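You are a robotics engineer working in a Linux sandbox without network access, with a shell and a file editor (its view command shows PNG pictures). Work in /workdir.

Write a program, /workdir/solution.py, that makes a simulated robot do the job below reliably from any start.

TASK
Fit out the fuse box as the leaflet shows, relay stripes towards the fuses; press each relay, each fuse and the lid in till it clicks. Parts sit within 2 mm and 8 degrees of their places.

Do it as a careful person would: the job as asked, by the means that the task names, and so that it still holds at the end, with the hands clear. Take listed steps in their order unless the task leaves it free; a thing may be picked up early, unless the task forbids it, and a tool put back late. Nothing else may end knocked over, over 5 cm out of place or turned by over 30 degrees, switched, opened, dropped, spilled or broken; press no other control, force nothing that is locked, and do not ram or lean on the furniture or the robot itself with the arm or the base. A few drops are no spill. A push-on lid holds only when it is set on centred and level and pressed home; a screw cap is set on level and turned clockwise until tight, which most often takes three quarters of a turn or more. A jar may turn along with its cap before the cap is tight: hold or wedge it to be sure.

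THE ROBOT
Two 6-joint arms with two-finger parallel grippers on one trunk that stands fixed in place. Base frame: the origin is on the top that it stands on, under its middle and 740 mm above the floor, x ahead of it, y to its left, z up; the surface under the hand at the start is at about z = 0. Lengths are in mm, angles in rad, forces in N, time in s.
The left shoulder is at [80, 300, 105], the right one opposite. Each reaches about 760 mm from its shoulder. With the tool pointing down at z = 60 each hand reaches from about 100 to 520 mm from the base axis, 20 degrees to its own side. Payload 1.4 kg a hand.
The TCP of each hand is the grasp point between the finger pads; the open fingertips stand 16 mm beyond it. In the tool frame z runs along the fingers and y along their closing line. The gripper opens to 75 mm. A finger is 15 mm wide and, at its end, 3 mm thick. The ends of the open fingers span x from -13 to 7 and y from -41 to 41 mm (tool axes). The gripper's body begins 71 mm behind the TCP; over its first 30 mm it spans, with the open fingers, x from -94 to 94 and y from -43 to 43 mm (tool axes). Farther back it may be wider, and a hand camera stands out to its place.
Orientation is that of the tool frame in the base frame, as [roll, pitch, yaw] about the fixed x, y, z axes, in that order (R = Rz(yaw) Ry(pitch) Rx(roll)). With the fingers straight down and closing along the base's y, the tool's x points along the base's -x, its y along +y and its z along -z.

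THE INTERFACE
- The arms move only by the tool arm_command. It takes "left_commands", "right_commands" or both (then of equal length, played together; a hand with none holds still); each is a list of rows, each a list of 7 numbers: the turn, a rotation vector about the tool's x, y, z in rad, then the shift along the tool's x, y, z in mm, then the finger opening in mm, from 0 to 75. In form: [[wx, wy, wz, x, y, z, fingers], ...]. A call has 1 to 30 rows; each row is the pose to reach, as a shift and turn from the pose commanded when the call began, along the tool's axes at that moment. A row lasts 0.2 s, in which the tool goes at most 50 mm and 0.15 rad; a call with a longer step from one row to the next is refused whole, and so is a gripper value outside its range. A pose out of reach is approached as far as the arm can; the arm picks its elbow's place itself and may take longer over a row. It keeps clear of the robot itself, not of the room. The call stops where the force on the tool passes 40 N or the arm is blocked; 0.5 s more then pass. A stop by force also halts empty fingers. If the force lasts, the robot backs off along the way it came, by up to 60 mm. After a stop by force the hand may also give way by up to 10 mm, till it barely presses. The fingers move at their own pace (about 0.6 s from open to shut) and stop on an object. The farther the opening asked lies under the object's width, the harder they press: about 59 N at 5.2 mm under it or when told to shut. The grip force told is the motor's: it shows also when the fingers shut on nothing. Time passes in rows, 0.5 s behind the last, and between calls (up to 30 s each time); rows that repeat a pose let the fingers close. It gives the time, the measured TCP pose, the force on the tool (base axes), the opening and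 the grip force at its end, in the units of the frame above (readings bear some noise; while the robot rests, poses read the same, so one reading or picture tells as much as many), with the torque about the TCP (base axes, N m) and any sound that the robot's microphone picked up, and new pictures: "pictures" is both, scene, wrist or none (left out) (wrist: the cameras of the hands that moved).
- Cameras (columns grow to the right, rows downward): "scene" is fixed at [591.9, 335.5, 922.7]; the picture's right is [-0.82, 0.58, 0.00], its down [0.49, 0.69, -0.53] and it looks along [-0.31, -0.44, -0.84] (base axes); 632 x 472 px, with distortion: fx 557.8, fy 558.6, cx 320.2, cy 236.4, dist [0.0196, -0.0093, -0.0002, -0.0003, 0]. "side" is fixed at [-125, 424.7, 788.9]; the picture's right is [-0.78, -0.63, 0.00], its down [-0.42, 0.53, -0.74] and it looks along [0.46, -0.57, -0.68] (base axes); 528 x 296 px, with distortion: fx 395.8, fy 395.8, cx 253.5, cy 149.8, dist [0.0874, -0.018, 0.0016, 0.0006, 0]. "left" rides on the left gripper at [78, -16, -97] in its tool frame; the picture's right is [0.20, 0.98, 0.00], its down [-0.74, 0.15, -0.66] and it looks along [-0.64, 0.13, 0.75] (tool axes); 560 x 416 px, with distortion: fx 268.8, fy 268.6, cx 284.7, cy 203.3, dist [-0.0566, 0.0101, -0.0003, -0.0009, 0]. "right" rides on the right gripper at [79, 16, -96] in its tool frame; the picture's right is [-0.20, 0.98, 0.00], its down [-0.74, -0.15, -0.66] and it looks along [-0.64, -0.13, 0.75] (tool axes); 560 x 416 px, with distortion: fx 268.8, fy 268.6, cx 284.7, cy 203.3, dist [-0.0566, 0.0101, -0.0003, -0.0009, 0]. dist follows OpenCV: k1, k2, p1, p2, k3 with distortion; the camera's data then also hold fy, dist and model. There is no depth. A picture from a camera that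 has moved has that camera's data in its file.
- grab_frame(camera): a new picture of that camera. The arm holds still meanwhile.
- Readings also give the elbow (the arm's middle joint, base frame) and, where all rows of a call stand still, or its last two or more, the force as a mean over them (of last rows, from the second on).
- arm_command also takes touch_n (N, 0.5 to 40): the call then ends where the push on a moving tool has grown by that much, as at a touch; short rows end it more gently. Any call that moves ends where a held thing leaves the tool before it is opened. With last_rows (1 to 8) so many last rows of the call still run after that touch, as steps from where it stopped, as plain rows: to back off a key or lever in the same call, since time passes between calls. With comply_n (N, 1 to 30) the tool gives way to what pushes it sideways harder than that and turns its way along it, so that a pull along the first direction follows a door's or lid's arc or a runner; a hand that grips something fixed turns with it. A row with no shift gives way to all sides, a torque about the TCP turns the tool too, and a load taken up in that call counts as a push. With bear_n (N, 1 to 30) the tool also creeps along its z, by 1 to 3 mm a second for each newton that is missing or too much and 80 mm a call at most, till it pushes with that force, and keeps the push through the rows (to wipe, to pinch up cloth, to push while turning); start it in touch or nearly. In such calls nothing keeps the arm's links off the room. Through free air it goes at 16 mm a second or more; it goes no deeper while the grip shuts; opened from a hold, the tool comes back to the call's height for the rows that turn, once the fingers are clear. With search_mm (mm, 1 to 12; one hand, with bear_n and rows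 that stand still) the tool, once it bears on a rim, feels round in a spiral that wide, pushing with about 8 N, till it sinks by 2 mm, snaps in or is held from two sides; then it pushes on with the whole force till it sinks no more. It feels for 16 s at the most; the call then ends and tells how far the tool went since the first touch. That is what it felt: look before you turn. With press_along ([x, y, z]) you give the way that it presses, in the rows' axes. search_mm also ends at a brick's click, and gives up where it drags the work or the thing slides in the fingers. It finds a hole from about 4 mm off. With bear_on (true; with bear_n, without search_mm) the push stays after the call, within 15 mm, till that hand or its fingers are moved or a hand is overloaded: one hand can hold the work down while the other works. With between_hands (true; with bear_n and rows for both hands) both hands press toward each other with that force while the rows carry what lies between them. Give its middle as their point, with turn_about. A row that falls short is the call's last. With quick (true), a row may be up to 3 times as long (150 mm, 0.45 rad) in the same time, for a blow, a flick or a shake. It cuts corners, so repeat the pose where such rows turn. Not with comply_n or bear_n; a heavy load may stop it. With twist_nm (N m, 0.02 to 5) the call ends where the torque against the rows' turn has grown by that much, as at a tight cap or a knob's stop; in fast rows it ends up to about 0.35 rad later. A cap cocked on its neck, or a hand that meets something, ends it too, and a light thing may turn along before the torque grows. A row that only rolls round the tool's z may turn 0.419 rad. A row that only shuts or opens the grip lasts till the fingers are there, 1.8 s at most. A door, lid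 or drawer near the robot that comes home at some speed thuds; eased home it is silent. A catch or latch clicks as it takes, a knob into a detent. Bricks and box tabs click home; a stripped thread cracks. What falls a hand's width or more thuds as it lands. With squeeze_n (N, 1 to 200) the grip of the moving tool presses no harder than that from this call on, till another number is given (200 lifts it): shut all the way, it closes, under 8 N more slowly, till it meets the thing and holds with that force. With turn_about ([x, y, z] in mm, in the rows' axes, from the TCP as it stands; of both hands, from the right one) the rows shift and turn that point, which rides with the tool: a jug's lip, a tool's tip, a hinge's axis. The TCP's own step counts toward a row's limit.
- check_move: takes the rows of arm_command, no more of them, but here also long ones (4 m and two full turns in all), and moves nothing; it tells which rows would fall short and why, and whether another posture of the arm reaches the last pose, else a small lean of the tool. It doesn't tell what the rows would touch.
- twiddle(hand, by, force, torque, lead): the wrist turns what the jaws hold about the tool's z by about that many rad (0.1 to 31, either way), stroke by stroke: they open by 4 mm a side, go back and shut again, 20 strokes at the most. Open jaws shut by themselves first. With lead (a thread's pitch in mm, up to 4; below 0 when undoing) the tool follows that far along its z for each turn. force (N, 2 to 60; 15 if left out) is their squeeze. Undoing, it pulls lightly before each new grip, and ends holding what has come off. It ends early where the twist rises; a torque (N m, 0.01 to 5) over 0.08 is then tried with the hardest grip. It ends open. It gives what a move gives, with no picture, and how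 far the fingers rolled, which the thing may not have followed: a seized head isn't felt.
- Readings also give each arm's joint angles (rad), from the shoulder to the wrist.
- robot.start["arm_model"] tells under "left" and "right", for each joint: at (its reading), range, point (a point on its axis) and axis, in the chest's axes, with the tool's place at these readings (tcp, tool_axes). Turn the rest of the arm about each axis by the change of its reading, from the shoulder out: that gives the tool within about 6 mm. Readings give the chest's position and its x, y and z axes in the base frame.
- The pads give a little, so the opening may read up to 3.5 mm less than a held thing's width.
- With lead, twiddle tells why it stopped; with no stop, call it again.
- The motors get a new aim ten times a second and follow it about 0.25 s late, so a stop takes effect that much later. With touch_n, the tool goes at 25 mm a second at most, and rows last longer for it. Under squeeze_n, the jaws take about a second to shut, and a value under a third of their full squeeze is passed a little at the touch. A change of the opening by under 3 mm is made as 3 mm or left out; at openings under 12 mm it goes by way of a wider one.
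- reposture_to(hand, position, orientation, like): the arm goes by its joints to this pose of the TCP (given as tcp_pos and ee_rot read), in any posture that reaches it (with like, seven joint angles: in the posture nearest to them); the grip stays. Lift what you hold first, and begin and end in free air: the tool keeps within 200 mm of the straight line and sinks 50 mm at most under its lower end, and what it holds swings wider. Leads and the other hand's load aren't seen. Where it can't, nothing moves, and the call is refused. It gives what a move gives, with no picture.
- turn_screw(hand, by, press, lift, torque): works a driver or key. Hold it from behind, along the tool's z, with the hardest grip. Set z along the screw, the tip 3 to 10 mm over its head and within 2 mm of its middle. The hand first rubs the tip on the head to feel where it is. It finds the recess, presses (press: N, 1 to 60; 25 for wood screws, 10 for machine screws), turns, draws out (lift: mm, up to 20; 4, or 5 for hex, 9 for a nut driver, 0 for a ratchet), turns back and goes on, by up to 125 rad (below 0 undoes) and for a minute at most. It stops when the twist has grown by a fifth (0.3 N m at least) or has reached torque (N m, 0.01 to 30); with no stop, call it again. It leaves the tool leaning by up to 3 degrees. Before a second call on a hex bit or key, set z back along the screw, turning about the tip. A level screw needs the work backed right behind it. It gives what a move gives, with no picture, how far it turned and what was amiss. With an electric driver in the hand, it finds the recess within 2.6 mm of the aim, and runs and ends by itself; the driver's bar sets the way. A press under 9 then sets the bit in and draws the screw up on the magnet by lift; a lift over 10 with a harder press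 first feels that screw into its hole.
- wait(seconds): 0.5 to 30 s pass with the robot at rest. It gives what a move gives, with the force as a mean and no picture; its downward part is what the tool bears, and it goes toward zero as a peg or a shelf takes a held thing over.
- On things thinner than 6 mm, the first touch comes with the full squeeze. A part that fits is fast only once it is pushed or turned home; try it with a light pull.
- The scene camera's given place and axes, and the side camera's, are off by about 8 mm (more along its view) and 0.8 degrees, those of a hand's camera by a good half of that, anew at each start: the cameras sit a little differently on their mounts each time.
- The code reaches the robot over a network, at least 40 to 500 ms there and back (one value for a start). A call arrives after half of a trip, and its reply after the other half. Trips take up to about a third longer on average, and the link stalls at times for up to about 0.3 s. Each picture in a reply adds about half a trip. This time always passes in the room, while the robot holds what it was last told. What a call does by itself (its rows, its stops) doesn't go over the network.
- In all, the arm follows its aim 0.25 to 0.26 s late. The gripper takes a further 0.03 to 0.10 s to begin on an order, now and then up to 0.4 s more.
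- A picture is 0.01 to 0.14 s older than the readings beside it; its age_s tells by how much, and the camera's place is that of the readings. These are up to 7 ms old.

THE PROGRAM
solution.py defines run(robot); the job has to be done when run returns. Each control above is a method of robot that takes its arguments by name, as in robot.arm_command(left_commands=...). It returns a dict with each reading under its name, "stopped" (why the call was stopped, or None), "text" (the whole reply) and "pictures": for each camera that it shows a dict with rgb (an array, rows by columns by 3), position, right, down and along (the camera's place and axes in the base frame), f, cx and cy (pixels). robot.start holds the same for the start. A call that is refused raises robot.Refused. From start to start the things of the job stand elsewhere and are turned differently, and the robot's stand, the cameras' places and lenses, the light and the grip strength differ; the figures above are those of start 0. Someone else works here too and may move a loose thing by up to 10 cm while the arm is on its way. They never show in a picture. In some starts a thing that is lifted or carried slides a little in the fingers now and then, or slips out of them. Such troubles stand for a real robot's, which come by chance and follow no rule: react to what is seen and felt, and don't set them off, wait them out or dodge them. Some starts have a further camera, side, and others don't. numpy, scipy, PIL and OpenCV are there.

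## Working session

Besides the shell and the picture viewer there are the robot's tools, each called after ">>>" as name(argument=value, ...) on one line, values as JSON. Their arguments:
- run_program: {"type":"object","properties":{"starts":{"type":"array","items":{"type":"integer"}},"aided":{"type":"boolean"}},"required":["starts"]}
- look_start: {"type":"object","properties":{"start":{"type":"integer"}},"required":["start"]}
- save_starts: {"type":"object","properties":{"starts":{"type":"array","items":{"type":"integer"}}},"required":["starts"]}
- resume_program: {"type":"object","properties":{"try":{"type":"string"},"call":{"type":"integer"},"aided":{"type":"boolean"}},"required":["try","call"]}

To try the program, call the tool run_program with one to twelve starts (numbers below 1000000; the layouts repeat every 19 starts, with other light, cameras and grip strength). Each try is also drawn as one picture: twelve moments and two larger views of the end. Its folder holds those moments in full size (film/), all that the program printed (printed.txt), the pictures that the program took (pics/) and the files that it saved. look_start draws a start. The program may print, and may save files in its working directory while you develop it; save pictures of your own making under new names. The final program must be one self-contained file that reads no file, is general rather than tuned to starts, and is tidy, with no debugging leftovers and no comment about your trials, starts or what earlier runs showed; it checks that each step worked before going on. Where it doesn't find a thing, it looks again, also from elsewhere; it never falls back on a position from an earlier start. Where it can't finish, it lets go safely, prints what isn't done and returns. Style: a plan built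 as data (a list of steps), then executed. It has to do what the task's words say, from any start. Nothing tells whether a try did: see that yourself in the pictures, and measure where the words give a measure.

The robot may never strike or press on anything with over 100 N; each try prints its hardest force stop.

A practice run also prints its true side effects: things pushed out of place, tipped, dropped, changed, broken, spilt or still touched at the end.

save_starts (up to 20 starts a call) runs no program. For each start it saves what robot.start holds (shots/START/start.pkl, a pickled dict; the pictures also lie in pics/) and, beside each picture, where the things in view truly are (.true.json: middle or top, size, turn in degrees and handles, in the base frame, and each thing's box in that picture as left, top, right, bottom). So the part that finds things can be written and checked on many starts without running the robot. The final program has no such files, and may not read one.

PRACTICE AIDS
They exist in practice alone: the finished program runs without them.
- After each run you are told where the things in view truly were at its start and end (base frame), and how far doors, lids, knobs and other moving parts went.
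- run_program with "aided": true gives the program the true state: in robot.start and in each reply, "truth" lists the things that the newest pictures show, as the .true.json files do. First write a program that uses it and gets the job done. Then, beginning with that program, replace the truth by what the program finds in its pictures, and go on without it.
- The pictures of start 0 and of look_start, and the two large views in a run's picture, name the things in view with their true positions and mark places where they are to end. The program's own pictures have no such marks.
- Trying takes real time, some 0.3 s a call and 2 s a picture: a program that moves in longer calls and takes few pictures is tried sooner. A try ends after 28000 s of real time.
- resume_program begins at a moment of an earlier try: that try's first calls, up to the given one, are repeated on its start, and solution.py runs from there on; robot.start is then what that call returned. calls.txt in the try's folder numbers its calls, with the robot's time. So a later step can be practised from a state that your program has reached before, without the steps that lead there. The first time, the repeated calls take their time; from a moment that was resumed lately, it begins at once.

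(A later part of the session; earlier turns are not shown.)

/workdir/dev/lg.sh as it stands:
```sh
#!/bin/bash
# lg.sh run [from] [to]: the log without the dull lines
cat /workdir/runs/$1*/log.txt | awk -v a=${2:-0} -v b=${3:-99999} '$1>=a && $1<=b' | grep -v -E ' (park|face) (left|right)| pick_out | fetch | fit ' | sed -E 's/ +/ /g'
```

>>> run_program(starts=[38,39,40,41,42,43,44,45,47], aided=true)

```text
start 38: the program ran to its end; ended at 2205 s after 1113 calls; force stops 0; side effects: none; picture: runs/034_start38/film.png
truly, at the start (base frame, mm): fuse box middle [310.0, -190.0, 25.0], turned -90.0 degrees; red fuse middle [410.0, -51.0, 4.0], turned 2.0 degrees; yellow fuse middle [129.0, -90.0, 4.0], turned -120.0 degrees; green fuse middle [501.0, 72.0, 4.0], turned 76.0 degrees; blue fuse middle [202.0, -164.0, 4.0], turned 39.0 degrees; yellow fuse middle [358.0, 224.0, 4.0], turned -18.0 degrees; orange fuse middle [324.0, 112.0, 24.0], turned 90.0 degrees; green fuse middle [324.0, 67.0, 24.0], turned 90.0 degrees; red fuse middle [466.0, -32.0, 4.0], turned -165.0 degrees; grey relay middle [387.0, 122.0, 28.0], turned 90.0 degrees; white relay middle [387.0, 58.0, 28.0], turned 90.0 degrees; grey relay middle [449.0, -119.0, 14.0], turned -157.0 degrees; teal relay middle [282.0, 202.0, 14.0], turned 19.0 degrees; clear lid middle [309.0, -490.0, 40.0], turned 156.0 degrees; lid board middle [356.0, -443.0, 5.0], turned -90.0 degrees; black plug middle [327.0, 467.0, 8.0], turned 0.0 degrees
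truly, at the end (base frame, mm): fuse box middle [310.0, -190.0, 25.0], turned -90.0 degrees; red fuse middle [283.0, -299.0, 55.0], turned -90.0 degrees; yellow fuse middle [283.0, -206.0, 55.0], turned -90.0 degrees; green fuse middle [283.0, -268.0, 55.0], turned 90.0 degrees; blue fuse middle [283.0, -175.0, 55.0], turned 90.0 degrees; yellow fuse middle [283.0, -113.0, 55.0], turned 90.0 degrees; orange fuse middle [283.0, -237.0, 55.0], turned 90.0 degrees; green fuse middle [283.0, -144.0, 55.0], turned 90.0 degrees; red fuse middle [283.0, -82.0, 55.0], turned 90.0 degrees; grey relay middle [340.0, -97.0, 58.0], turned 90.0 degrees; white relay middle [340.0, -159.0, 58.0], turned 90.0 degrees; grey relay middle [340.0, -221.0, 58.0], turned 90.0 degrees; teal relay middle [340.0, -283.0, 58.0], turned 90.0 degrees; clear lid middle [310.0, -190.0, 71.0], turned -90.0 degrees; lid board middle [356.0, -443.0, 5.0], turned -90.0 degrees; red plug middle [187.0, 417.0, 8.0], turned 0.0 degrees
fuse 1, red: stopped on the way: the held thing left the tool
fuse 8, red: the fingers met something above the red fuse
fuse 8, red: stopped on the way: the held thing left the tool
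reached 15 call 1113 t 2205 cpu 173

start 39: the program ran to its end; ended at 1567 s after 751 calls; force stops 0; side effects: relay is still touched; picture: runs/034_start39/film.png
truly, at the start (base frame, mm): fuse box middle [356.0, -124.0, 25.0], turned -174.0 degrees; red fuse middle [120.0, 232.0, 4.0], turned 155.0 degrees; yellow fuse middle [407.0, 27.0, 4.0], turned -86.0 degrees; green fuse middle [531.0, 89.0, 4.0], turned 135.0 degrees; blue fuse middle [214.0, 167.0, 4.0], turned 96.0 degrees; yellow fuse middle [187.0, 36.0, 4.0], turned 97.0 degrees; orange fuse middle [324.0, 163.0, 24.0], turned 90.0 degrees; green fuse middle [324.0, 118.0, 24.0], turned 90.0 degrees; red fuse middle [445.0, 295.0, 4.0], turned -106.0 degrees; grey relay middle [387.0, 172.0, 28.0], turned 90.0 degrees; white relay middle [387.0, 108.0, 28.0], turned 90.0 degrees; grey relay middle [517.0, 205.0, 14.0], turned -123.0 degrees; teal relay middle [338.0, 296.0, 14.0], turned -61.0 degrees; clear lid middle [309.0, -408.0, 40.0], turned 153.0 degrees; lid board middle [306.0, -383.0, 5.0], turned -102.0 degrees; fuse and relay board middle [355.0, 140.0, 10.0], turned -90.0 degrees
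truly, at the end (base frame, mm): fuse box middle [356.0, -124.0, 25.0], turned -174.0 degrees; red fuse middle [120.0, 232.0, 4.0], turned 155.0 degrees; yellow fuse middle [407.0, 27.0, 4.0], turned -86.0 degrees; green fuse middle [531.0, 89.0, 4.0], turned 135.0 degrees; blue fuse middle [214.0, 167.0, 4.0], turned 96.0 degrees; yellow fuse middle [187.0, 36.0, 4.0], turned 97.0 degrees; orange fuse middle [324.0, 163.0, 24.0], turned 90.0 degrees; green fuse middle [324.0, 118.0, 24.0], turned 90.0 degrees; red fuse middle [445.0, 295.0, 4.0], turned -106.0 degrees; grey relay middle [452.0, -144.0, 58.0], turned 5.0 degrees; white relay middle [390.0, -151.0, 58.0], turned 6.0 degrees; grey relay middle [328.0, -157.0, 58.0], turned 6.0 degrees; teal relay middle [152.0, -44.0, 75.0], turned -30.0 degrees; clear lid middle [309.0, -408.0, 40.0], turned 153.0 degrees; fuse and relay board middle [354.0, 140.0, 10.0], turned -90.0 degrees; red plug middle [257.0, 472.0, 8.0], turned 0.0 degrees
relay 1, grey: the grey relay is no longer where it was
relay 2, white: the white relay doesn't go in
relay 2, white: the white relay has left the fingers
relay 4, teal: stopped on the way: the held thing left the tool
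relay 4, teal: the relay's stripe can't be made out
relay 4, teal: no free place to lay a part on
relay 4, teal: no free place to lay a part on
relay 4, teal: no free place to lay a part on
GAVE UP at 4 relay 4, teal call 751
letting go: no free place to lay a part on
letting go: no free place to lay a part on
letting go: no free place to lay a part on
letting go: no free place to lay a part on
letting go: no free place to lay a part on

start 40: the program ran to its end; ended at 1848 s after 967 calls; force stops 0; side effects: none; picture: runs/034_start40/film.png
truly, at the start (base frame, mm): fuse box middle [329.0, -57.0, 25.0], turned -19.0 degrees; red fuse middle [411.0, 382.0, 4.0], turned -26.0 degrees; yellow fuse middle [198.0, 275.0, 4.0], turned 117.0 degrees; green fuse middle [55.0, 98.0, 4.0], turned 116.0 degrees; blue fuse middle [335.0, 106.0, 4.0], turned 7.0 degrees; yellow fuse middle [440.0, 98.0, 4.0], turned -166.0 degrees; orange fuse middle [324.0, 262.0, 24.0], turned 90.0 degrees; green fuse middle [324.0, 217.0, 24.0], turned 90.0 degrees; red fuse middle [283.0, 379.0, 4.0], turned 166.0 degrees; grey relay middle [387.0, 272.0, 28.0], turned 90.0 degrees; white relay middle [387.0, 208.0, 28.0], turned 90.0 degrees; grey relay middle [503.0, 155.0, 14.0], turned -98.0 degrees; teal relay middle [456.0, 359.0, 14.0], turned 35.0 degrees; clear lid middle [309.0, -302.0, 40.0], turned 162.0 degrees; fuse and relay board middle [354.0, 240.0, 10.0], turned -90.0 degrees; lid board middle [344.0, -327.0, 5.0], turned -100.0 degrees
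truly, at the end (base frame, mm): fuse box middle [329.0, -57.0, 25.0], turned -19.0 degrees; red fuse middle [218.0, -48.0, 55.0], turned -19.0 degrees; yellow fuse middle [335.0, -88.0, 55.0], turned 161.0 degrees; green fuse middle [276.0, -68.0, 55.0], turned 161.0 degrees; blue fuse middle [306.0, -78.0, 55.0], turned -19.0 degrees; yellow fuse middle [247.0, -58.0, 55.0], turned 161.0 degrees; orange fuse middle [364.0, -98.0, 55.0], turned 161.0 degrees; green fuse middle [394.0, -108.0, 55.0], turned 161.0 degrees; red fuse middle [423.0, -118.0, 55.0], turned -19.0 degrees; grey relay middle [368.0, -39.0, 58.0], turned 161.0 degrees; white relay middle [309.0, -19.0, 58.0], turned 161.0 degrees; grey relay middle [251.0, 1.0, 58.0], turned 161.0 degrees; teal relay middle [427.0, -59.0, 58.0], turned 161.0 degrees; clear lid middle [329.0, -57.0, 71.0], turned 161.0 degrees; lid board middle [344.0, -327.0, 5.0], turned -100.0 degrees; red plug middle [257.0, 572.0, 8.0], turned 0.0 degrees
relay 3, grey: the grey relay has left the fingers
fuse 1, red: the red fuse has left the fingers
reached 15 call 967 t 1848 cpu 164

start 41: the program ran to its end; ended at 1402 s after 732 calls; force stops 0; side effects: none; picture: runs/034_start41/film.png
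truly, at the start (base frame, mm): fuse box middle [310.0, -40.0, 25.0], turned -90.0 degrees; red fuse middle [165.0, 37.0, 4.0], turned 107.0 degrees; yellow fuse middle [272.0, 366.0, 4.0], turned 89.0 degrees; green fuse middle [462.0, 20.0, 4.0], turned 24.0 degrees; blue fuse middle [170.0, 380.0, 4.0], turned 174.0 degrees; yellow fuse middle [342.0, 396.0, 4.0], turned 48.0 degrees; orange fuse middle [324.0, 262.0, 24.0], turned 90.0 degrees; green fuse middle [324.0, 217.0, 24.0], turned 90.0 degrees; red fuse middle [534.0, 325.0, 4.0], turned -63.0 degrees; grey relay middle [387.0, 272.0, 28.0], turned 90.0 degrees; white relay middle [387.0, 208.0, 28.0], turned 90.0 degrees; grey relay middle [497.0, 203.0, 14.0], turned 96.0 degrees; teal relay middle [498.0, 104.0, 14.0], turned 22.0 degrees; clear lid middle [312.0, -367.0, 40.0], turned 142.0 degrees; fuse and relay board middle [354.0, 240.0, 10.0], turned -90.0 degrees; lid board middle [348.0, -324.0, 5.0], turned -90.0 degrees
truly, at the end (base frame, mm): fuse box middle [310.0, -40.0, 25.0], turned -90.0 degrees; red fuse middle [283.0, 68.0, 55.0], turned 90.0 degrees; yellow fuse middle [372.0, 259.0, 24.0], turned -120.0 degrees; green fuse middle [283.0, 6.0, 55.0], turned -90.0 degrees; blue fuse middle [283.0, -24.0, 55.0], turned 90.0 degrees; yellow fuse middle [283.0, 37.0, 55.0], turned -90.0 degrees; orange fuse middle [176.0, 63.0, 4.0], turned -92.0 degrees; green fuse middle [176.0, -29.0, 4.0], turned -90.0 degrees; red fuse middle [534.0, 325.0, 4.0], turned -63.0 degrees; grey relay middle [340.0, 53.0, 58.0], turned 91.0 degrees; white relay middle [340.0, -9.0, 58.0], turned 90.0 degrees; grey relay middle [340.0, -71.0, 58.0], turned 90.0 degrees; teal relay middle [340.0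, -133.0, 58.0], turned 90.0 degrees; clear lid middle [312.0, -367.0, 40.0], turned 142.0 degrees; lid board middle [348.0, -324.0, 5.0], turned -90.0 degrees; red plug middle [257.0, 572.0, 8.0], turned 0.0 degrees
relay 1, grey: the grey relay is no longer where it was
fuse 5, yellow: stopped on the way: the held thing left the tool
fuse 5, yellow: the fingers can't get at the yellow fuse
fuse 5, yellow: the fingers can't get at the yellow fuse
fuse 5, yellow: the fingers can't get at the yellow fuse
fuse 5, yellow: the fingers can't get at the yellow fuse
GAVE UP at 9 fuse 5, yellow call 730

start 42: the program ran to its end; ended at 536 s after 224 calls; force stops 0; side effects: relay is still touched; picture: runs/034_start42/film.png
truly, at the start (base frame, mm): fuse box middle [310.0, -90.0, 25.0], turned -90.0 degrees; red fuse middle [585.0, 264.0, 4.0], turned -74.0 degrees; yellow fuse middle [184.0, 18.0, 4.0], turned -116.0 degrees; green fuse middle [101.0, 29.0, 4.0], turned 96.0 degrees; blue fuse middle [371.0, 348.0, 4.0], turned -91.0 degrees; yellow fuse middle [436.0, 6.0, 4.0], turned 47.0 degrees; orange fuse middle [324.0, 213.0, 24.0], turned 90.0 degrees; green fuse middle [324.0, 168.0, 24.0], turned 90.0 degrees; red fuse middle [496.0, 64.0, 4.0], turned -107.0 degrees; grey relay middle [387.0, 222.0, 28.0], turned 90.0 degrees; white relay middle [387.0, 158.0, 28.0], turned 90.0 degrees; grey relay middle [168.0, 291.0, 14.0], turned 156.0 degrees; teal relay middle [272.0, 306.0, 14.0], turned 166.0 degrees; clear lid middle [350.0, -360.0, 40.0], turned 173.0 degrees; lid board middle [362.0, -392.0, 5.0], turned -90.0 degrees; fuse and relay board middle [355.0, 190.0, 10.0], turned -90.0 degrees
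truly, at the end (base frame, mm): fuse box middle [310.0, -90.0, 25.0], turned -90.0 degrees; red fuse middle [585.0, 264.0, 4.0], turned -74.0 degrees; yellow fuse middle [212.0, -34.0, 4.0], turned -115.0 degrees; green fuse middle [101.0, 29.0, 4.0], turned 96.0 degrees; blue fuse middle [371.0, 348.0, 4.0], turned -91.0 degrees; yellow fuse middle [436.0, 6.0, 4.0], turned 47.0 degrees; orange fuse middle [324.0, 212.0, 24.0], turned 90.0 degrees; green fuse middle [324.0, 168.0, 24.0], turned 90.0 degrees; red fuse middle [496.0, 64.0, 4.0], turned -107.0 degrees; white relay middle [387.0, 158.0, 28.0], turned 90.0 degrees; grey relay middle [174.0, -104.0, 68.0], turned 0.0 degrees; teal relay middle [272.0, 306.0, 14.0], turned 166.0 degrees; clear lid middle [350.0, -360.0, 40.0], turned 173.0 degrees; lid board middle [362.0, -392.0, 5.0], turned -90.0 degrees; fuse and relay board middle [354.0, 190.0, 10.0], turned -90.0 degrees; fuse box leaflet middle [613.0, -85.0, 133.0], turned -89.0 degrees
relay 1, grey: stopped on the way: the held thing left the tool
relay 1, grey: the relay's stripe can't be made out
relay 1, grey: the fingers shut to 36 mm on the grey relay
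relay 1, grey: no free place to lay a part on
relay 1, grey: no free place to lay a part on
GAVE UP at 1 relay 1, grey call 224
letting go: no free place to lay a part on
letting go: no free place to lay a part on
letting go: no free place to lay a part on
letting go: no free place to lay a part on
letting go: no free place to lay a part on

start 43: the program ran to its end; ended at 553 s after 257 calls; force stops 0; side effects: none; picture: runs/034_start43/film.png
truly, at the start (base frame, mm): fuse box middle [214.0, -206.0, 25.0], turned 81.0 degrees; red fuse middle [103.0, 162.0, 4.0], turned -18.0 degrees; yellow fuse middle [287.0, 294.0, 4.0], turned 7.0 degrees; green fuse middle [338.0, 257.0, 4.0], turned -168.0 degrees; blue fuse middle [403.0, -50.0, 4.0], turned 70.0 degrees; yellow fuse middle [219.0, 204.0, 4.0], turned 97.0 degrees; orange fuse middle [274.0, 112.0, 24.0], turned 90.0 degrees; green fuse middle [274.0, 67.0, 24.0], turned 90.0 degrees; red fuse middle [343.0, -142.0, 4.0], turned -150.0 degrees; grey relay middle [337.0, 122.0, 28.0], turned 90.0 degrees; white relay middle [337.0, 58.0, 28.0], turned 90.0 degrees; grey relay middle [251.0, 224.0, 14.0], turned 97.0 degrees; teal relay middle [473.0, 104.0, 14.0], turned 87.0 degrees; clear lid middle [311.0, -519.0, 40.0], turned 33.0 degrees; fuse box leaflet middle [563.0, -148.0, 133.0], turned -85.0 degrees; lid board middle [309.0, -470.0, 5.0], turned -86.0 degrees
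truly, at the end (base frame, mm): fuse box middle [214.0, -206.0, 25.0], turned 81.0 degrees; red fuse middle [103.0, 162.0, 4.0], turned -18.0 degrees; yellow fuse middle [287.0, 294.0, 4.0], turned 7.0 degrees; green fuse middle [338.0, 257.0, 4.0], turned -168.0 degrees; blue fuse middle [403.0, -50.0, 4.0], turned 70.0 degrees; yellow fuse middle [219.0, 204.0, 4.0], turned 97.0 degrees; orange fuse middle [274.0, 112.0, 24.0], turned 90.0 degrees; green fuse middle [274.0, 67.0, 24.0], turned 90.0 degrees; red fuse middle [343.0, -142.0, 4.0], turned -150.0 degrees; grey relay middle [210.0, 310.0, 42.0], turned 132.0 degrees; white relay middle [337.0, 58.0, 28.0], turned 90.0 degrees; grey relay middle [204.0, 315.0, 14.0], turned 135.0 degrees; teal relay middle [473.0, 104.0, 14.0], turned 87.0 degrees; clear lid middle [311.0, -519.0, 40.0], turned 33.0 degrees; lid board middle [309.0, -470.0, 5.0], turned -86.0 degrees; black plug middle [277.0, 467.0, 8.0], turned 0.0 degrees
relay 1, grey: the grey relay is no longer where it was
relay 1, grey: the hand met something at the socket
relay 1, grey: the hand met something at the socket
relay 1, grey: no free way
relay 1, grey: no free way
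GAVE UP at 1 relay 1, grey call 250

start 44: the program ran to its end; ended at 1859 s after 969 calls; force stops 0; side effects: none; picture: runs/034_start44/film.png
truly, at the start (base frame, mm): fuse box middle [225.0, -87.0, 25.0], turned 10.0 degrees; red fuse middle [458.0, 347.0, 4.0], turned -33.0 degrees; yellow fuse middle [275.0, 325.0, 4.0], turned -158.0 degrees; green fuse middle [422.0, -38.0, 4.0], turned -141.0 degrees; blue fuse middle [200.0, 31.0, 4.0], turned -83.0 degrees; yellow fuse middle [490.0, 231.0, 4.0], turned 124.0 degrees; orange fuse middle [274.0, 212.0, 24.0], turned 90.0 degrees; green fuse middle [274.0, 167.0, 24.0], turned 90.0 degrees; red fuse middle [34.0, 132.0, 4.0], turned -135.0 degrees; grey relay middle [337.0, 222.0, 28.0], turned 90.0 degrees; white relay middle [337.0, 158.0, 28.0], turned 90.0 degrees; grey relay middle [190.0, 302.0, 14.0], turned 173.0 degrees; teal relay middle [312.0, 52.0, 14.0], turned 30.0 degrees; clear lid middle [291.0, -381.0, 40.0], turned -55.0 degrees; lid board middle [303.0, -327.0, 5.0], turned -68.0 degrees; fuse and relay board middle [304.0, 190.0, 10.0], turned -90.0 degrees
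truly, at the end (base frame, mm): fuse box middle [225.0, -87.0, 25.0], turned 10.0 degrees; red fuse middle [337.0, -95.0, 54.0], turned 10.0 degrees; yellow fuse middle [245.0, -111.0, 55.0], turned -170.0 degrees; green fuse middle [184.0, -122.0, 55.0], turned -170.0 degrees; blue fuse middle [214.0, -116.0, 55.0], turned -170.0 degrees; yellow fuse middle [153.0, -127.0, 55.0], turned 10.0 degrees; orange fuse middle [275.0, -106.0, 55.0], turned 10.0 degrees; green fuse middle [306.0, -100.0, 54.0], turned -170.0 degrees; red fuse middle [123.0, -133.0, 55.0], turned 10.0 degrees; grey relay middle [128.0, -74.0, 58.0], turned -170.0 degrees; white relay middle [189.0, -63.0, 58.0], turned -170.0 degrees; grey relay middle [250.0, -52.0, 58.0], turned -170.0 degrees; teal relay middle [311.0, -41.0, 58.0], turned -170.0 degrees; clear lid middle [225.0, -87.0, 71.0], turned 10.0 degrees; lid board middle [303.0, -327.0, 5.0], turned -68.0 degrees; red plug middle [242.0, 557.0, 8.0], turned 0.0 degrees
fuse 1, red: the red fuse has left the fingers
fuse 4, blue: the blue fuse has left the fingers
reached 15 call 969 t 1859 cpu 144

start 45: the program ran to its end; ended at 1794 s after 954 calls; force stops 0; side effects: none; picture: runs/034_start45/film.png
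truly, at the start (base frame, mm): fuse box middle [280.0, -140.0, 25.0], turned 18.0 degrees; red fuse middle [587.0, 130.0, 4.0], turned 70.0 degrees; yellow fuse middle [142.0, 216.0, 4.0], turned 1.0 degrees; green fuse middle [575.0, 213.0, 4.0], turned 82.0 degrees; blue fuse middle [471.0, -52.0, 4.0], turned -165.0 degrees; yellow fuse middle [423.0, 9.0, 4.0], turned 3.0 degrees; orange fuse middle [324.0, 162.0, 24.0], turned 90.0 degrees; green fuse middle [324.0, 117.0, 24.0], turned 90.0 degrees; red fuse middle [126.0, 47.0, 4.0], turned -104.0 degrees; grey relay middle [387.0, 172.0, 28.0], turned 90.0 degrees; white relay middle [387.0, 108.0, 28.0], turned 90.0 degrees; grey relay middle [515.0, 119.0, 14.0], turned -73.0 degrees; teal relay middle [447.0, 260.0, 14.0], turned 110.0 degrees; clear lid middle [328.0, -420.0, 40.0], turned -140.0 degrees; lid board middle [362.0, -375.0, 5.0], turned -91.0 degrees; fuse and relay board middle [354.0, 140.0, 10.0], turned -90.0 degrees
truly, at the end (base frame, mm): fuse box middle [280.0, -140.0, 25.0], turned 18.0 degrees; red fuse middle [392.0, -132.0, 55.0], turned 18.0 degrees; yellow fuse middle [303.0, -161.0, 55.0], turned 18.0 degrees; green fuse middle [244.0, -180.0, 55.0], turned -162.0 degrees; blue fuse middle [274.0, -171.0, 55.0], turned 18.0 degrees; yellow fuse middle [215.0, -190.0, 55.0], turned 18.0 degrees; orange fuse middle [333.0, -152.0, 55.0], turned -162.0 degrees; green fuse middle [362.0, -142.0, 54.0], turned 18.0 degrees; red fuse middle [185.0, -199.0, 55.0], turned 18.0 degrees; grey relay middle [182.0, -140.0, 58.0], turned -162.0 degrees; white relay middle [241.0, -121.0, 58.0], turned -162.0 degrees; grey relay middle [300.0, -102.0, 58.0], turned -162.0 degrees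; teal relay middle [359.0, -83.0, 58.0], turned -162.0 degrees; clear lid middle [280.0, -140.0, 71.0], turned -162.0 degrees; lid board middle [362.0, -375.0, 5.0], turned -91.0 degrees; red plug middle [257.0, 472.0, 8.0], turned 0.0 degrees
relay 3, grey: stopped on the way: the held thing left the tool
reached 15 call 954 t 1794 cpu 150

start 47: the program ran to its end; ended at 1563 s after 818 calls; force stops 0; side effects: none; picture: runs/034_start47/film.png
truly, at the start (base frame, mm): fuse box middle [316.0, -101.0, 25.0], turned -178.0 degrees; red fuse middle [142.0, 222.0, 4.0], turned 68.0 degrees; yellow fuse middle [331.0, 27.0, 4.0], turned -6.0 degrees; green fuse middle [571.0, 125.0, 4.0], turned -61.0 degrees; blue fuse middle [408.0, 18.0, 4.0], turned 6.0 degrees; yellow fuse middle [112.0, -34.0, 4.0], turned -128.0 degrees; orange fuse middle [324.0, 162.0, 24.0], turned 90.0 degrees; green fuse middle [324.0, 117.0, 24.0], turned 90.0 degrees; red fuse middle [524.0, 285.0, 4.0], turned -119.0 degrees; grey relay middle [387.0, 172.0, 28.0], turned 90.0 degrees; white relay middle [387.0, 108.0, 28.0], turned 90.0 degrees; grey relay middle [171.0, 68.0, 14.0], turned 44.0 degrees; teal relay middle [292.0, 23.0, 14.0], turned -87.0 degrees; clear lid middle [320.0, -457.0, 40.0], turned -51.0 degrees; fuse and relay board middle [354.0, 140.0, 10.0], turned -90.0 degrees; lid board middle [320.0, -453.0, 5.0], turned -92.0 degrees
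truly, at the end (base frame, mm): fuse box middle [316.0, -101.0, 25.0], turned -178.0 degrees; red fuse middle [142.0, 222.0, 4.0], turned 68.0 degrees; yellow fuse middle [299.0, -75.0, 55.0], turned 2.0 degrees; green fuse middle [571.0, 125.0, 4.0], turned -61.0 degrees; blue fuse middle [330.0, -74.0, 55.0], turned 2.0 degrees; yellow fuse middle [392.0, -71.0, 54.0], turned -178.0 degrees; orange fuse middle [269.0, -70.0, 54.0], turned 175.0 degrees; green fuse middle [361.0, -72.0, 55.0], turned -178.0 degrees; red fuse middle [423.0, -70.0, 55.0], turned -178.0 degrees; grey relay middle [286.0, -132.0, 58.0], turned 2.0 degrees; white relay middle [348.0, -130.0, 58.0], turned 2.0 degrees; grey relay middle [410.0, -127.0, 58.0], turned 2.0 degrees; teal relay middle [224.0, -135.0, 58.0], turned 3.0 degrees; clear lid middle [320.0, -457.0, 40.0], turned -51.0 degrees; lid board middle [320.0, -453.0, 5.0], turned -92.0 degrees; red plug middle [292.0, 507.0, 8.0], turned 0.0 degrees
fuse 6, orange: the orange fuse has left the fingers
fuse 6, orange: the fingers can't get at the orange fuse
fuse 6, orange: the fingers can't get at the orange fuse
fuse 6, orange: the fingers can't get at the orange fuse
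fuse 6, orange: the fingers can't get at the orange fuse
GAVE UP at 10 fuse 6, orange call 816
```

```bash
cd /workdir; grep -H INJECTED runs/034*/log.txt | sed -E 's/ +/ /g; s/runs.034_//; s/.log.txt//; s/(0\.[0-9][0-9])[0-9]+/\1/' ; dev/lg.sh 034_start43 95 | cut -c1-220 | grep -v 'no place to look'
```

```text
start38: 419 866.6 !! INJECTED DROP ('offer', 1, 0.39) left red [351.1 -43. 71.7]
start38: 974 1943.6 !! INJECTED DROP ('offer', 1, 0.33) left red [261. 214.4 46.7]
start39: 649 1356.0 !! INJECTED DROP ('hover', 1, 0.36) right teal [341.3 -70.5 89.3]
start40: 292 579.8 !! INJECTED DROP ('pick', 1, 0.60) left grey [386.8 273. 59.3]
start40: 464 934.1 !! INJECTED DROP ('pick', 1, 0.88) left red [404.6 382.9 51.9]
start41: 606 1145.3 !! INJECTED DROP ('offer', 1, 0.39) left yellow [379.5 259.9 64.1]
start42: 131 313.5 !! INJECTED DROP ('offer', 1, 0.45) left grey [169.8 112.4 52.4]
start44: 381 725.0 !! INJECTED DROP ('pick', 1, 0.88) left red [451. 349.3 50.2]
start44: 566 1088.4 !! INJECTED DROP ('pick', 1, 0.83) right blue [197.7 35.5 51.7]
start45: 267 509.6 !! INJECTED DROP ('hover', 1, 0.43) right grey [320.5 -40.7 89.3]
start45: 716 1361.4 !! INJECTED DROP ('hover', 2, 0.29) right yellow [ 305.4 -161.6 83.3]
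start47: 681 1300.4 !! INJECTED DROP ('hover', 2, 0.10) right orange [269.1 -75.6 116.5]
 95 204.2 -> <grey [248.7 228.5 14. ] z[-0.2 1. -0. ] fit0.79>
 95 204.2 -> <grey [248.7 228.5 14. ] z[-0.2 1. -0. ] fit0.79>
 97 207.0 pick <grey [248.7 228.5 14. ] z[-0.2 1. -0. ] fit0.79> <grip left w28 o42 ready1 s5.0>
 100 213.9 follow moved [-0. 0. -0. 0. 0. 0.] <grey [248.7 228.5 14. ] z[-0.2 1. -0. ] fit0.79> true grey relay [296. 213. 14.]
 100 213.9 TROUBLE the grey relay is no longer where it was
 100 213.9 recover
 100 213.9 inspect <grey [248.7 228.5 14. ] z[-0.2 1. -0. ] fit0.79>
 106 229.5 inspect <grey [296.4 218.3 14. ] z[-0.2 1. -0. ] fit0.45>
 109 233.5 -> <grey [294.8 220.6 14. ] z[-0.2 1. 0. ] fit0.47>
 109 233.5 -> <grey [294.8 220.6 14. ] z[-0.2 1. 0. ] fit0.47>
 110 233.5 pick <grey [294.8 220.6 14. ] z[-0.2 1. 0. ] fit0.47> <grip left w28 o42 ready1 s6.4>
 113 241.4 follow moved [ 1. -0. -0. 0. 0.6 -0.7] <grey [295.4 220. 14. ] z[-0.2 1. 0. ] fit0.47> true grey relay [296. 213. 14.]
 115 249.3 shut left <grey [295.4 220. 14. ] z[-0.2 1. 0. ] fit0.47> [-59.4 -75. -59.4 298.3 207.3 14. ] 28.00
 118 252.1 held grey moved [ 0. 0. -0. 2.9 -0. 1.9] share 0.42 at [293.9 222.2 66.6] true grey relay [295. 213. 63.]
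 118 252.1 hand_over [ 0. 0. 0. -93. 30. 0.]
 118 252.1 offer [ 0. 0. 0. -93. 30. 0.]
 121 258.3 held grey moved [ 0. -0. -0. 0.1 -0.1 0. ] share 0.42 at [318. -40.7 81. ] true grey relay [324. -42. 75.]
 125 266.5 offered moved [-0. -0. 0. 3.6 1.9 -3.7] share 0.71 [-0. 0. 0. -0.1 -0.2 0.3]
 125 266.5 -> ([119.3 119.3 -15.7 0. 3.6 28.5] [ 70.5 -20.4 -123. 331.3 -43.3 71. ])
 126 270.9 shut right <grey [ 8.3 -0.2 9.7] z[ 1. -0. -0.2] fit1.00> [ 70.5 -20.4 -123. 331.3 -43.3 71. ] 28.00
 132 278.8 held grey moved [0. 0. 0. 0.3 0.1 0.3] share 0.65 at [320.6 -44.5 77.5] true grey relay [324. -43. 74.]
 132 278.8 insert right [ 0. 0. 0. -93. 30. 0.]
 132 278.8 hover right [ 0. 0. 0. -93. 30. 0.]
 136 288.8 held grey moved [ 0. 0. -0. -0.1 0.1 -0.1] share 0.50 at [ 171.1 -291.7 122.8] true grey relay [ 174. -295. 116.]
 137 292.8 at [-0.2 0.4 7.6] deg [0.1 0. 0.1] F [-0.5 -0.3 -0.4]
 138 292.8 held grey moved [ 0. 0. -0. 0.3 0.1 0.2] share 0.68 at [ 168.6 -291.5 81. ] true grey relay [ 171. -294. 75.]
 138 292.8 -> [ 0.1 0.2 80.9 169.6 -291.5 60.5]
 138 292.8 peck right [ 0.1 0.2 80.9 169.6 -291.5 60.5] [2.2 2.2]
 139 294.3 at [1.5 2.7 3.2] deg [ 0.2 -0. -0.3] F [ 0.3 -0.1 0.5]
 140 298.9 at [ 1.7 2.3 -1.8] deg [0. 0.2 0.4] F [0.6 0.8 2.6]
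 141 298.9 held grey moved [ 0. 0. -0. 0.3 0.2 0.2] share 0.26 at [ 167.5 -289.3 71.4] true grey relay [ 170. -292. 66.]
 141 298.9 felt [1.9 3.7 0. ] mouth moved [-0.2 -1.5 -1.8]
 141 298.9 peck right [ 0.3 0.6 80.9 171. -292. 58.7] [0. 0.]
 142 299.9 !! right hand out of reach, approached as far as the arm can row 1 (row 1: the arm would meet the robot's body; short by 6.0 mm and 0.0 rad)
 142 299.9 at [1.9 3.7 0. ] deg [-0.4 0. 0.4] F [-0.5 0.8 3.3]
 142 299.9 TROUBLE the hand met something at the socket
 142 299.9 recover
 144 302.3 lay_down right
 150 315.9 inspect <grey [214.9 298.2 14. ] z[ 0.5 -0.9 0. ] fit1.00>
 155 326.0 -> <grey [215.8 296.5 14. ] z[ 0.3 -1. -0. ] fit0.58>
 155 326.0 -> <grey [215.8 296.5 14. ] z[ 0.3 -1. -0. ] fit0.58>
 157 328.2 pick <grey [215.8 296.5 14. ] z[ 0.3 -1. -0. ] fit0.58> <grip left w28 o42 ready1 s6.5>
 160 336.5 follow moved [ 0.4 0. -0. 0. 0.7 2.5] <grey [215.9 294. 14. ] z[ 0.3 -1. -0. ] fit0.58> true grey relay [214. 299. 14.]
 162 344.3 shut left <grey [215.9 294. 14. ] z[ 0.3 -1. -0. ] fit0.58> [ 80.7 -61.1 80.7 212.4 306.5 14. ] 28.00
 165 347.1 held grey moved [ 0. -0. 0. -0.5 0.1 -0.3] share 0.78 at [214.9 294.1 69.5] true grey relay [213. 299. 69.]
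 165 347.1 hand_over [ 0. 0. 0. -93. 30. 0.]
 165 347.1 offer [ 0. 0. 0. -93. 30. 0.]
 168 351.2 held grey moved [ 0. -0. 0. 0. -0.1 0. ] share 0.89 at [398.6 44.8 80.5] true grey relay [402. 50. 78.]
 172 356.8 offered moved [-0. 0. -0. 0.5 1. -1.6] share 0.85 [-0. -0. -0. -1. -0. 0.3]
 172 356.8 -> ([119.3 119.3 -15.7 0. 3.6 28.5] [ 17. -61.1 71.7 404.9 54.9 72.4])
 173 361.2 shut right <grey [ 6.2 -0. 7.5] z[1. 0. 0.] fit1.00> [ 17. -61.1 71.7 404.9 54.9 72.4] 28.00
 179 368.1 held grey moved [-0. 0. -0. -0.1 0.1 -0.1] share 0.46 at [398.3 46.3 79.6] true grey relay [402. 50. 78.]
 179 368.1 insert right [ 0. 0. 0. -93. 30. 0.]
 179 368.1 hover right [ 0. 0. 0. -93. 30. 0.]
 182 373.6 held grey moved [ 0. -0. -0. 0.7 -0.1 0.5] share 0.51 at [ 169.4 -292. 119.2] true grey relay [ 173. -294. 113.]
 183 377.4 at [-0.2 0.6 7.7] deg [0.2 0.1 0.2] F [-0.1 0.7 -1.7]
 184 377.4 held grey moved [-0. -0. -0. -0.4 0.5 -0.3] share 0.60 at [ 169.2 -291.6 81.8] true grey relay [ 172. -294. 75.]
 184 377.4 -> [ 0.1 0.2 80.9 169.7 -291.3 60.8]
 184 377.4 peck right [ 0.1 0.2 80.9 169.7 -291.3 60.8] [2.2 2.2]
 185 378.9 at [2. 2.7 3.2] deg [ 0.3 -0.2 -0.2] F [0.5 0.4 0.2]
 186 383.5 at [2.6 2.8 0.7] deg [-0.1 -0.2 0.2] F [ 0.7 -1.1 5.5]
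 187 383.5 held grey moved [-0. 0. -0. 0. -0.1 0. ] share 0.41 at [ 167.4 -288.4 74.5] true grey relay [ 170. -291. 69.]
 187 383.5 felt [2.7 1.1 0. ] mouth moved [-0.1 1.8 0.7]
 187 383.5 peck right [ 0.2 0.6 80.9 168. -291.2 61.5] [0. 0.]
 188 384.9 at [-0.9 1.3 2. ] deg [ 0.1 -0.1 -0.6] F [-0.4 -0.3 -1.8]
 189 389.3 !! right hand out of reach, approached as far as the arm can row 19 (row 19: the arm would meet the robot's body; short by 3.0 mm and 0.0 rad)
 189 389.3 at [-0.1 0.8 0.1] deg [-0.1 -0.2 -0. ] F [-0.1 0.5 1.8]
 189 389.3 TROUBLE the hand met something at the socket
 189 389.3 recover
 191 391.7 lay_down right
 191 391.7 TROUBLE no free way
 191 391.7 recover
 193 396.9 lay_down right
 198 408.4 inspect <grey [215.9 298.3 14. ] z[ 0.5 -0.9 0. ] fit1.00>
 210 444.1 inspect <grey [339.3 126.2 33. ] z[ 0. -0. 1.] fit0.81>
 214 456.1 -> <grey [336.6 119.8 33. ] z[-0. 0. 1.] fit0.57>
 214 456.1 -> <grey [336.6 119.8 33. ] z[-0. 0. 1.] fit0.57>
 215 461.0 pick <grey [336.6 119.8 33. ] z[-0. 0. 1.] fit0.57> <grip left w28 o42 ready0 s6.9>
 217 466.1 follow moved [ 0. 0. -0. -4.3 0.6 0. ] <grey [337.2 124.1 33. ] z[-0. 0. 1.] fit0.57> true grey relay [337. 122. 28.]
 219 473.7 shut left <grey [337.2 124.1 33. ] z[-0. 0. 1.] fit0.57> [ 0. -0. -90.1 337.2 124.1 20. ] 28.00
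 222 476.5 held grey moved [-0. -0. -0. -0. -0.2 -0. ] share 0.72 at [336.2 124.9 86.1] true grey relay [335. 123. 81.]
 222 476.5 lay_down left
 226 487.4 inspect <grey [440.6 261.8 14. ] z[-0. 1. 0.] fit1.00>
 228 489.8 -> <grey [440.5 262.2 14. ] z[ 0. 1. -0.] fit0.67>
 228 489.8 -> <grey [440.5 262.2 14. ] z[ 0. 1. -0.] fit0.67>
 229 492.4 pick <grey [440.5 262.2 14. ] z[ 0. 1. -0.] fit0.67> <grip left w28 o42 ready1 s6.0>
 231 497.4 follow moved [-0.1 0. -0. -0. -0.6 -0.6] <grey [439.9 261.7 14. ] z[0. 1. 0.] fit0.67> true grey relay [440. 256. 14.]
 233 505.2 shut left <grey [439.9 261.7 14. ] z[0. 1. 0.] fit0.67> [-69.9 -68.9 -69.9 439.7 248.7 14. ] 28.00
 236 508.0 held grey moved [-0. -0. 0. 0.6 0. 0.4] share 0.69 at [438.4 262.1 66.8] true grey relay [438. 256. 67.]
 236 508.0 hand_over [ 0. 0. 0. -93. 30. 0.]
 236 508.0 offer [ 0. 0. 0. -93. 30. 0.]
 239 514.9 held grey moved [ 0. -0. -0. -0. -0. -0.] share 0.71 at [282.7 -39.7 102.7] true grey relay [288. -37. 100.]
 243 521.7 offered moved [-0. -0. 0. -0.7 2. -2.8] share 0.86 [-0. 0. -0. 0.9 -0.4 0.4]
 243 521.7 -> ([119.3 119.3 -15.7 0. 3.6 28.5] [ 73. -2.4 -113.1 295.7 -35.5 95.4])
 244 526.1 shut right <grey [ 6.7 -0. 8.3] z[1. 0. 0.] fit1.00> [ 73. -2.4 -113.1 295.7 -35.5 95.4] 28.00
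 250 533.2 held grey moved [-0. 0. 0. -0.7 0.2 -0.5] share 0.79 at [284.6 -39.9 102. ] true grey relay [287. -38. 100.]
 250 533.2 insert right [ 0. 0. 0. -93. 30. 0.]
 250 533.2 hover right [ 0. 0. 0. -93. 30. 0.]
 250 533.2 TROUBLE no free way
 250 533.2 withdraw
 250 533.2 recover
 250 533.2 lay_down right
```

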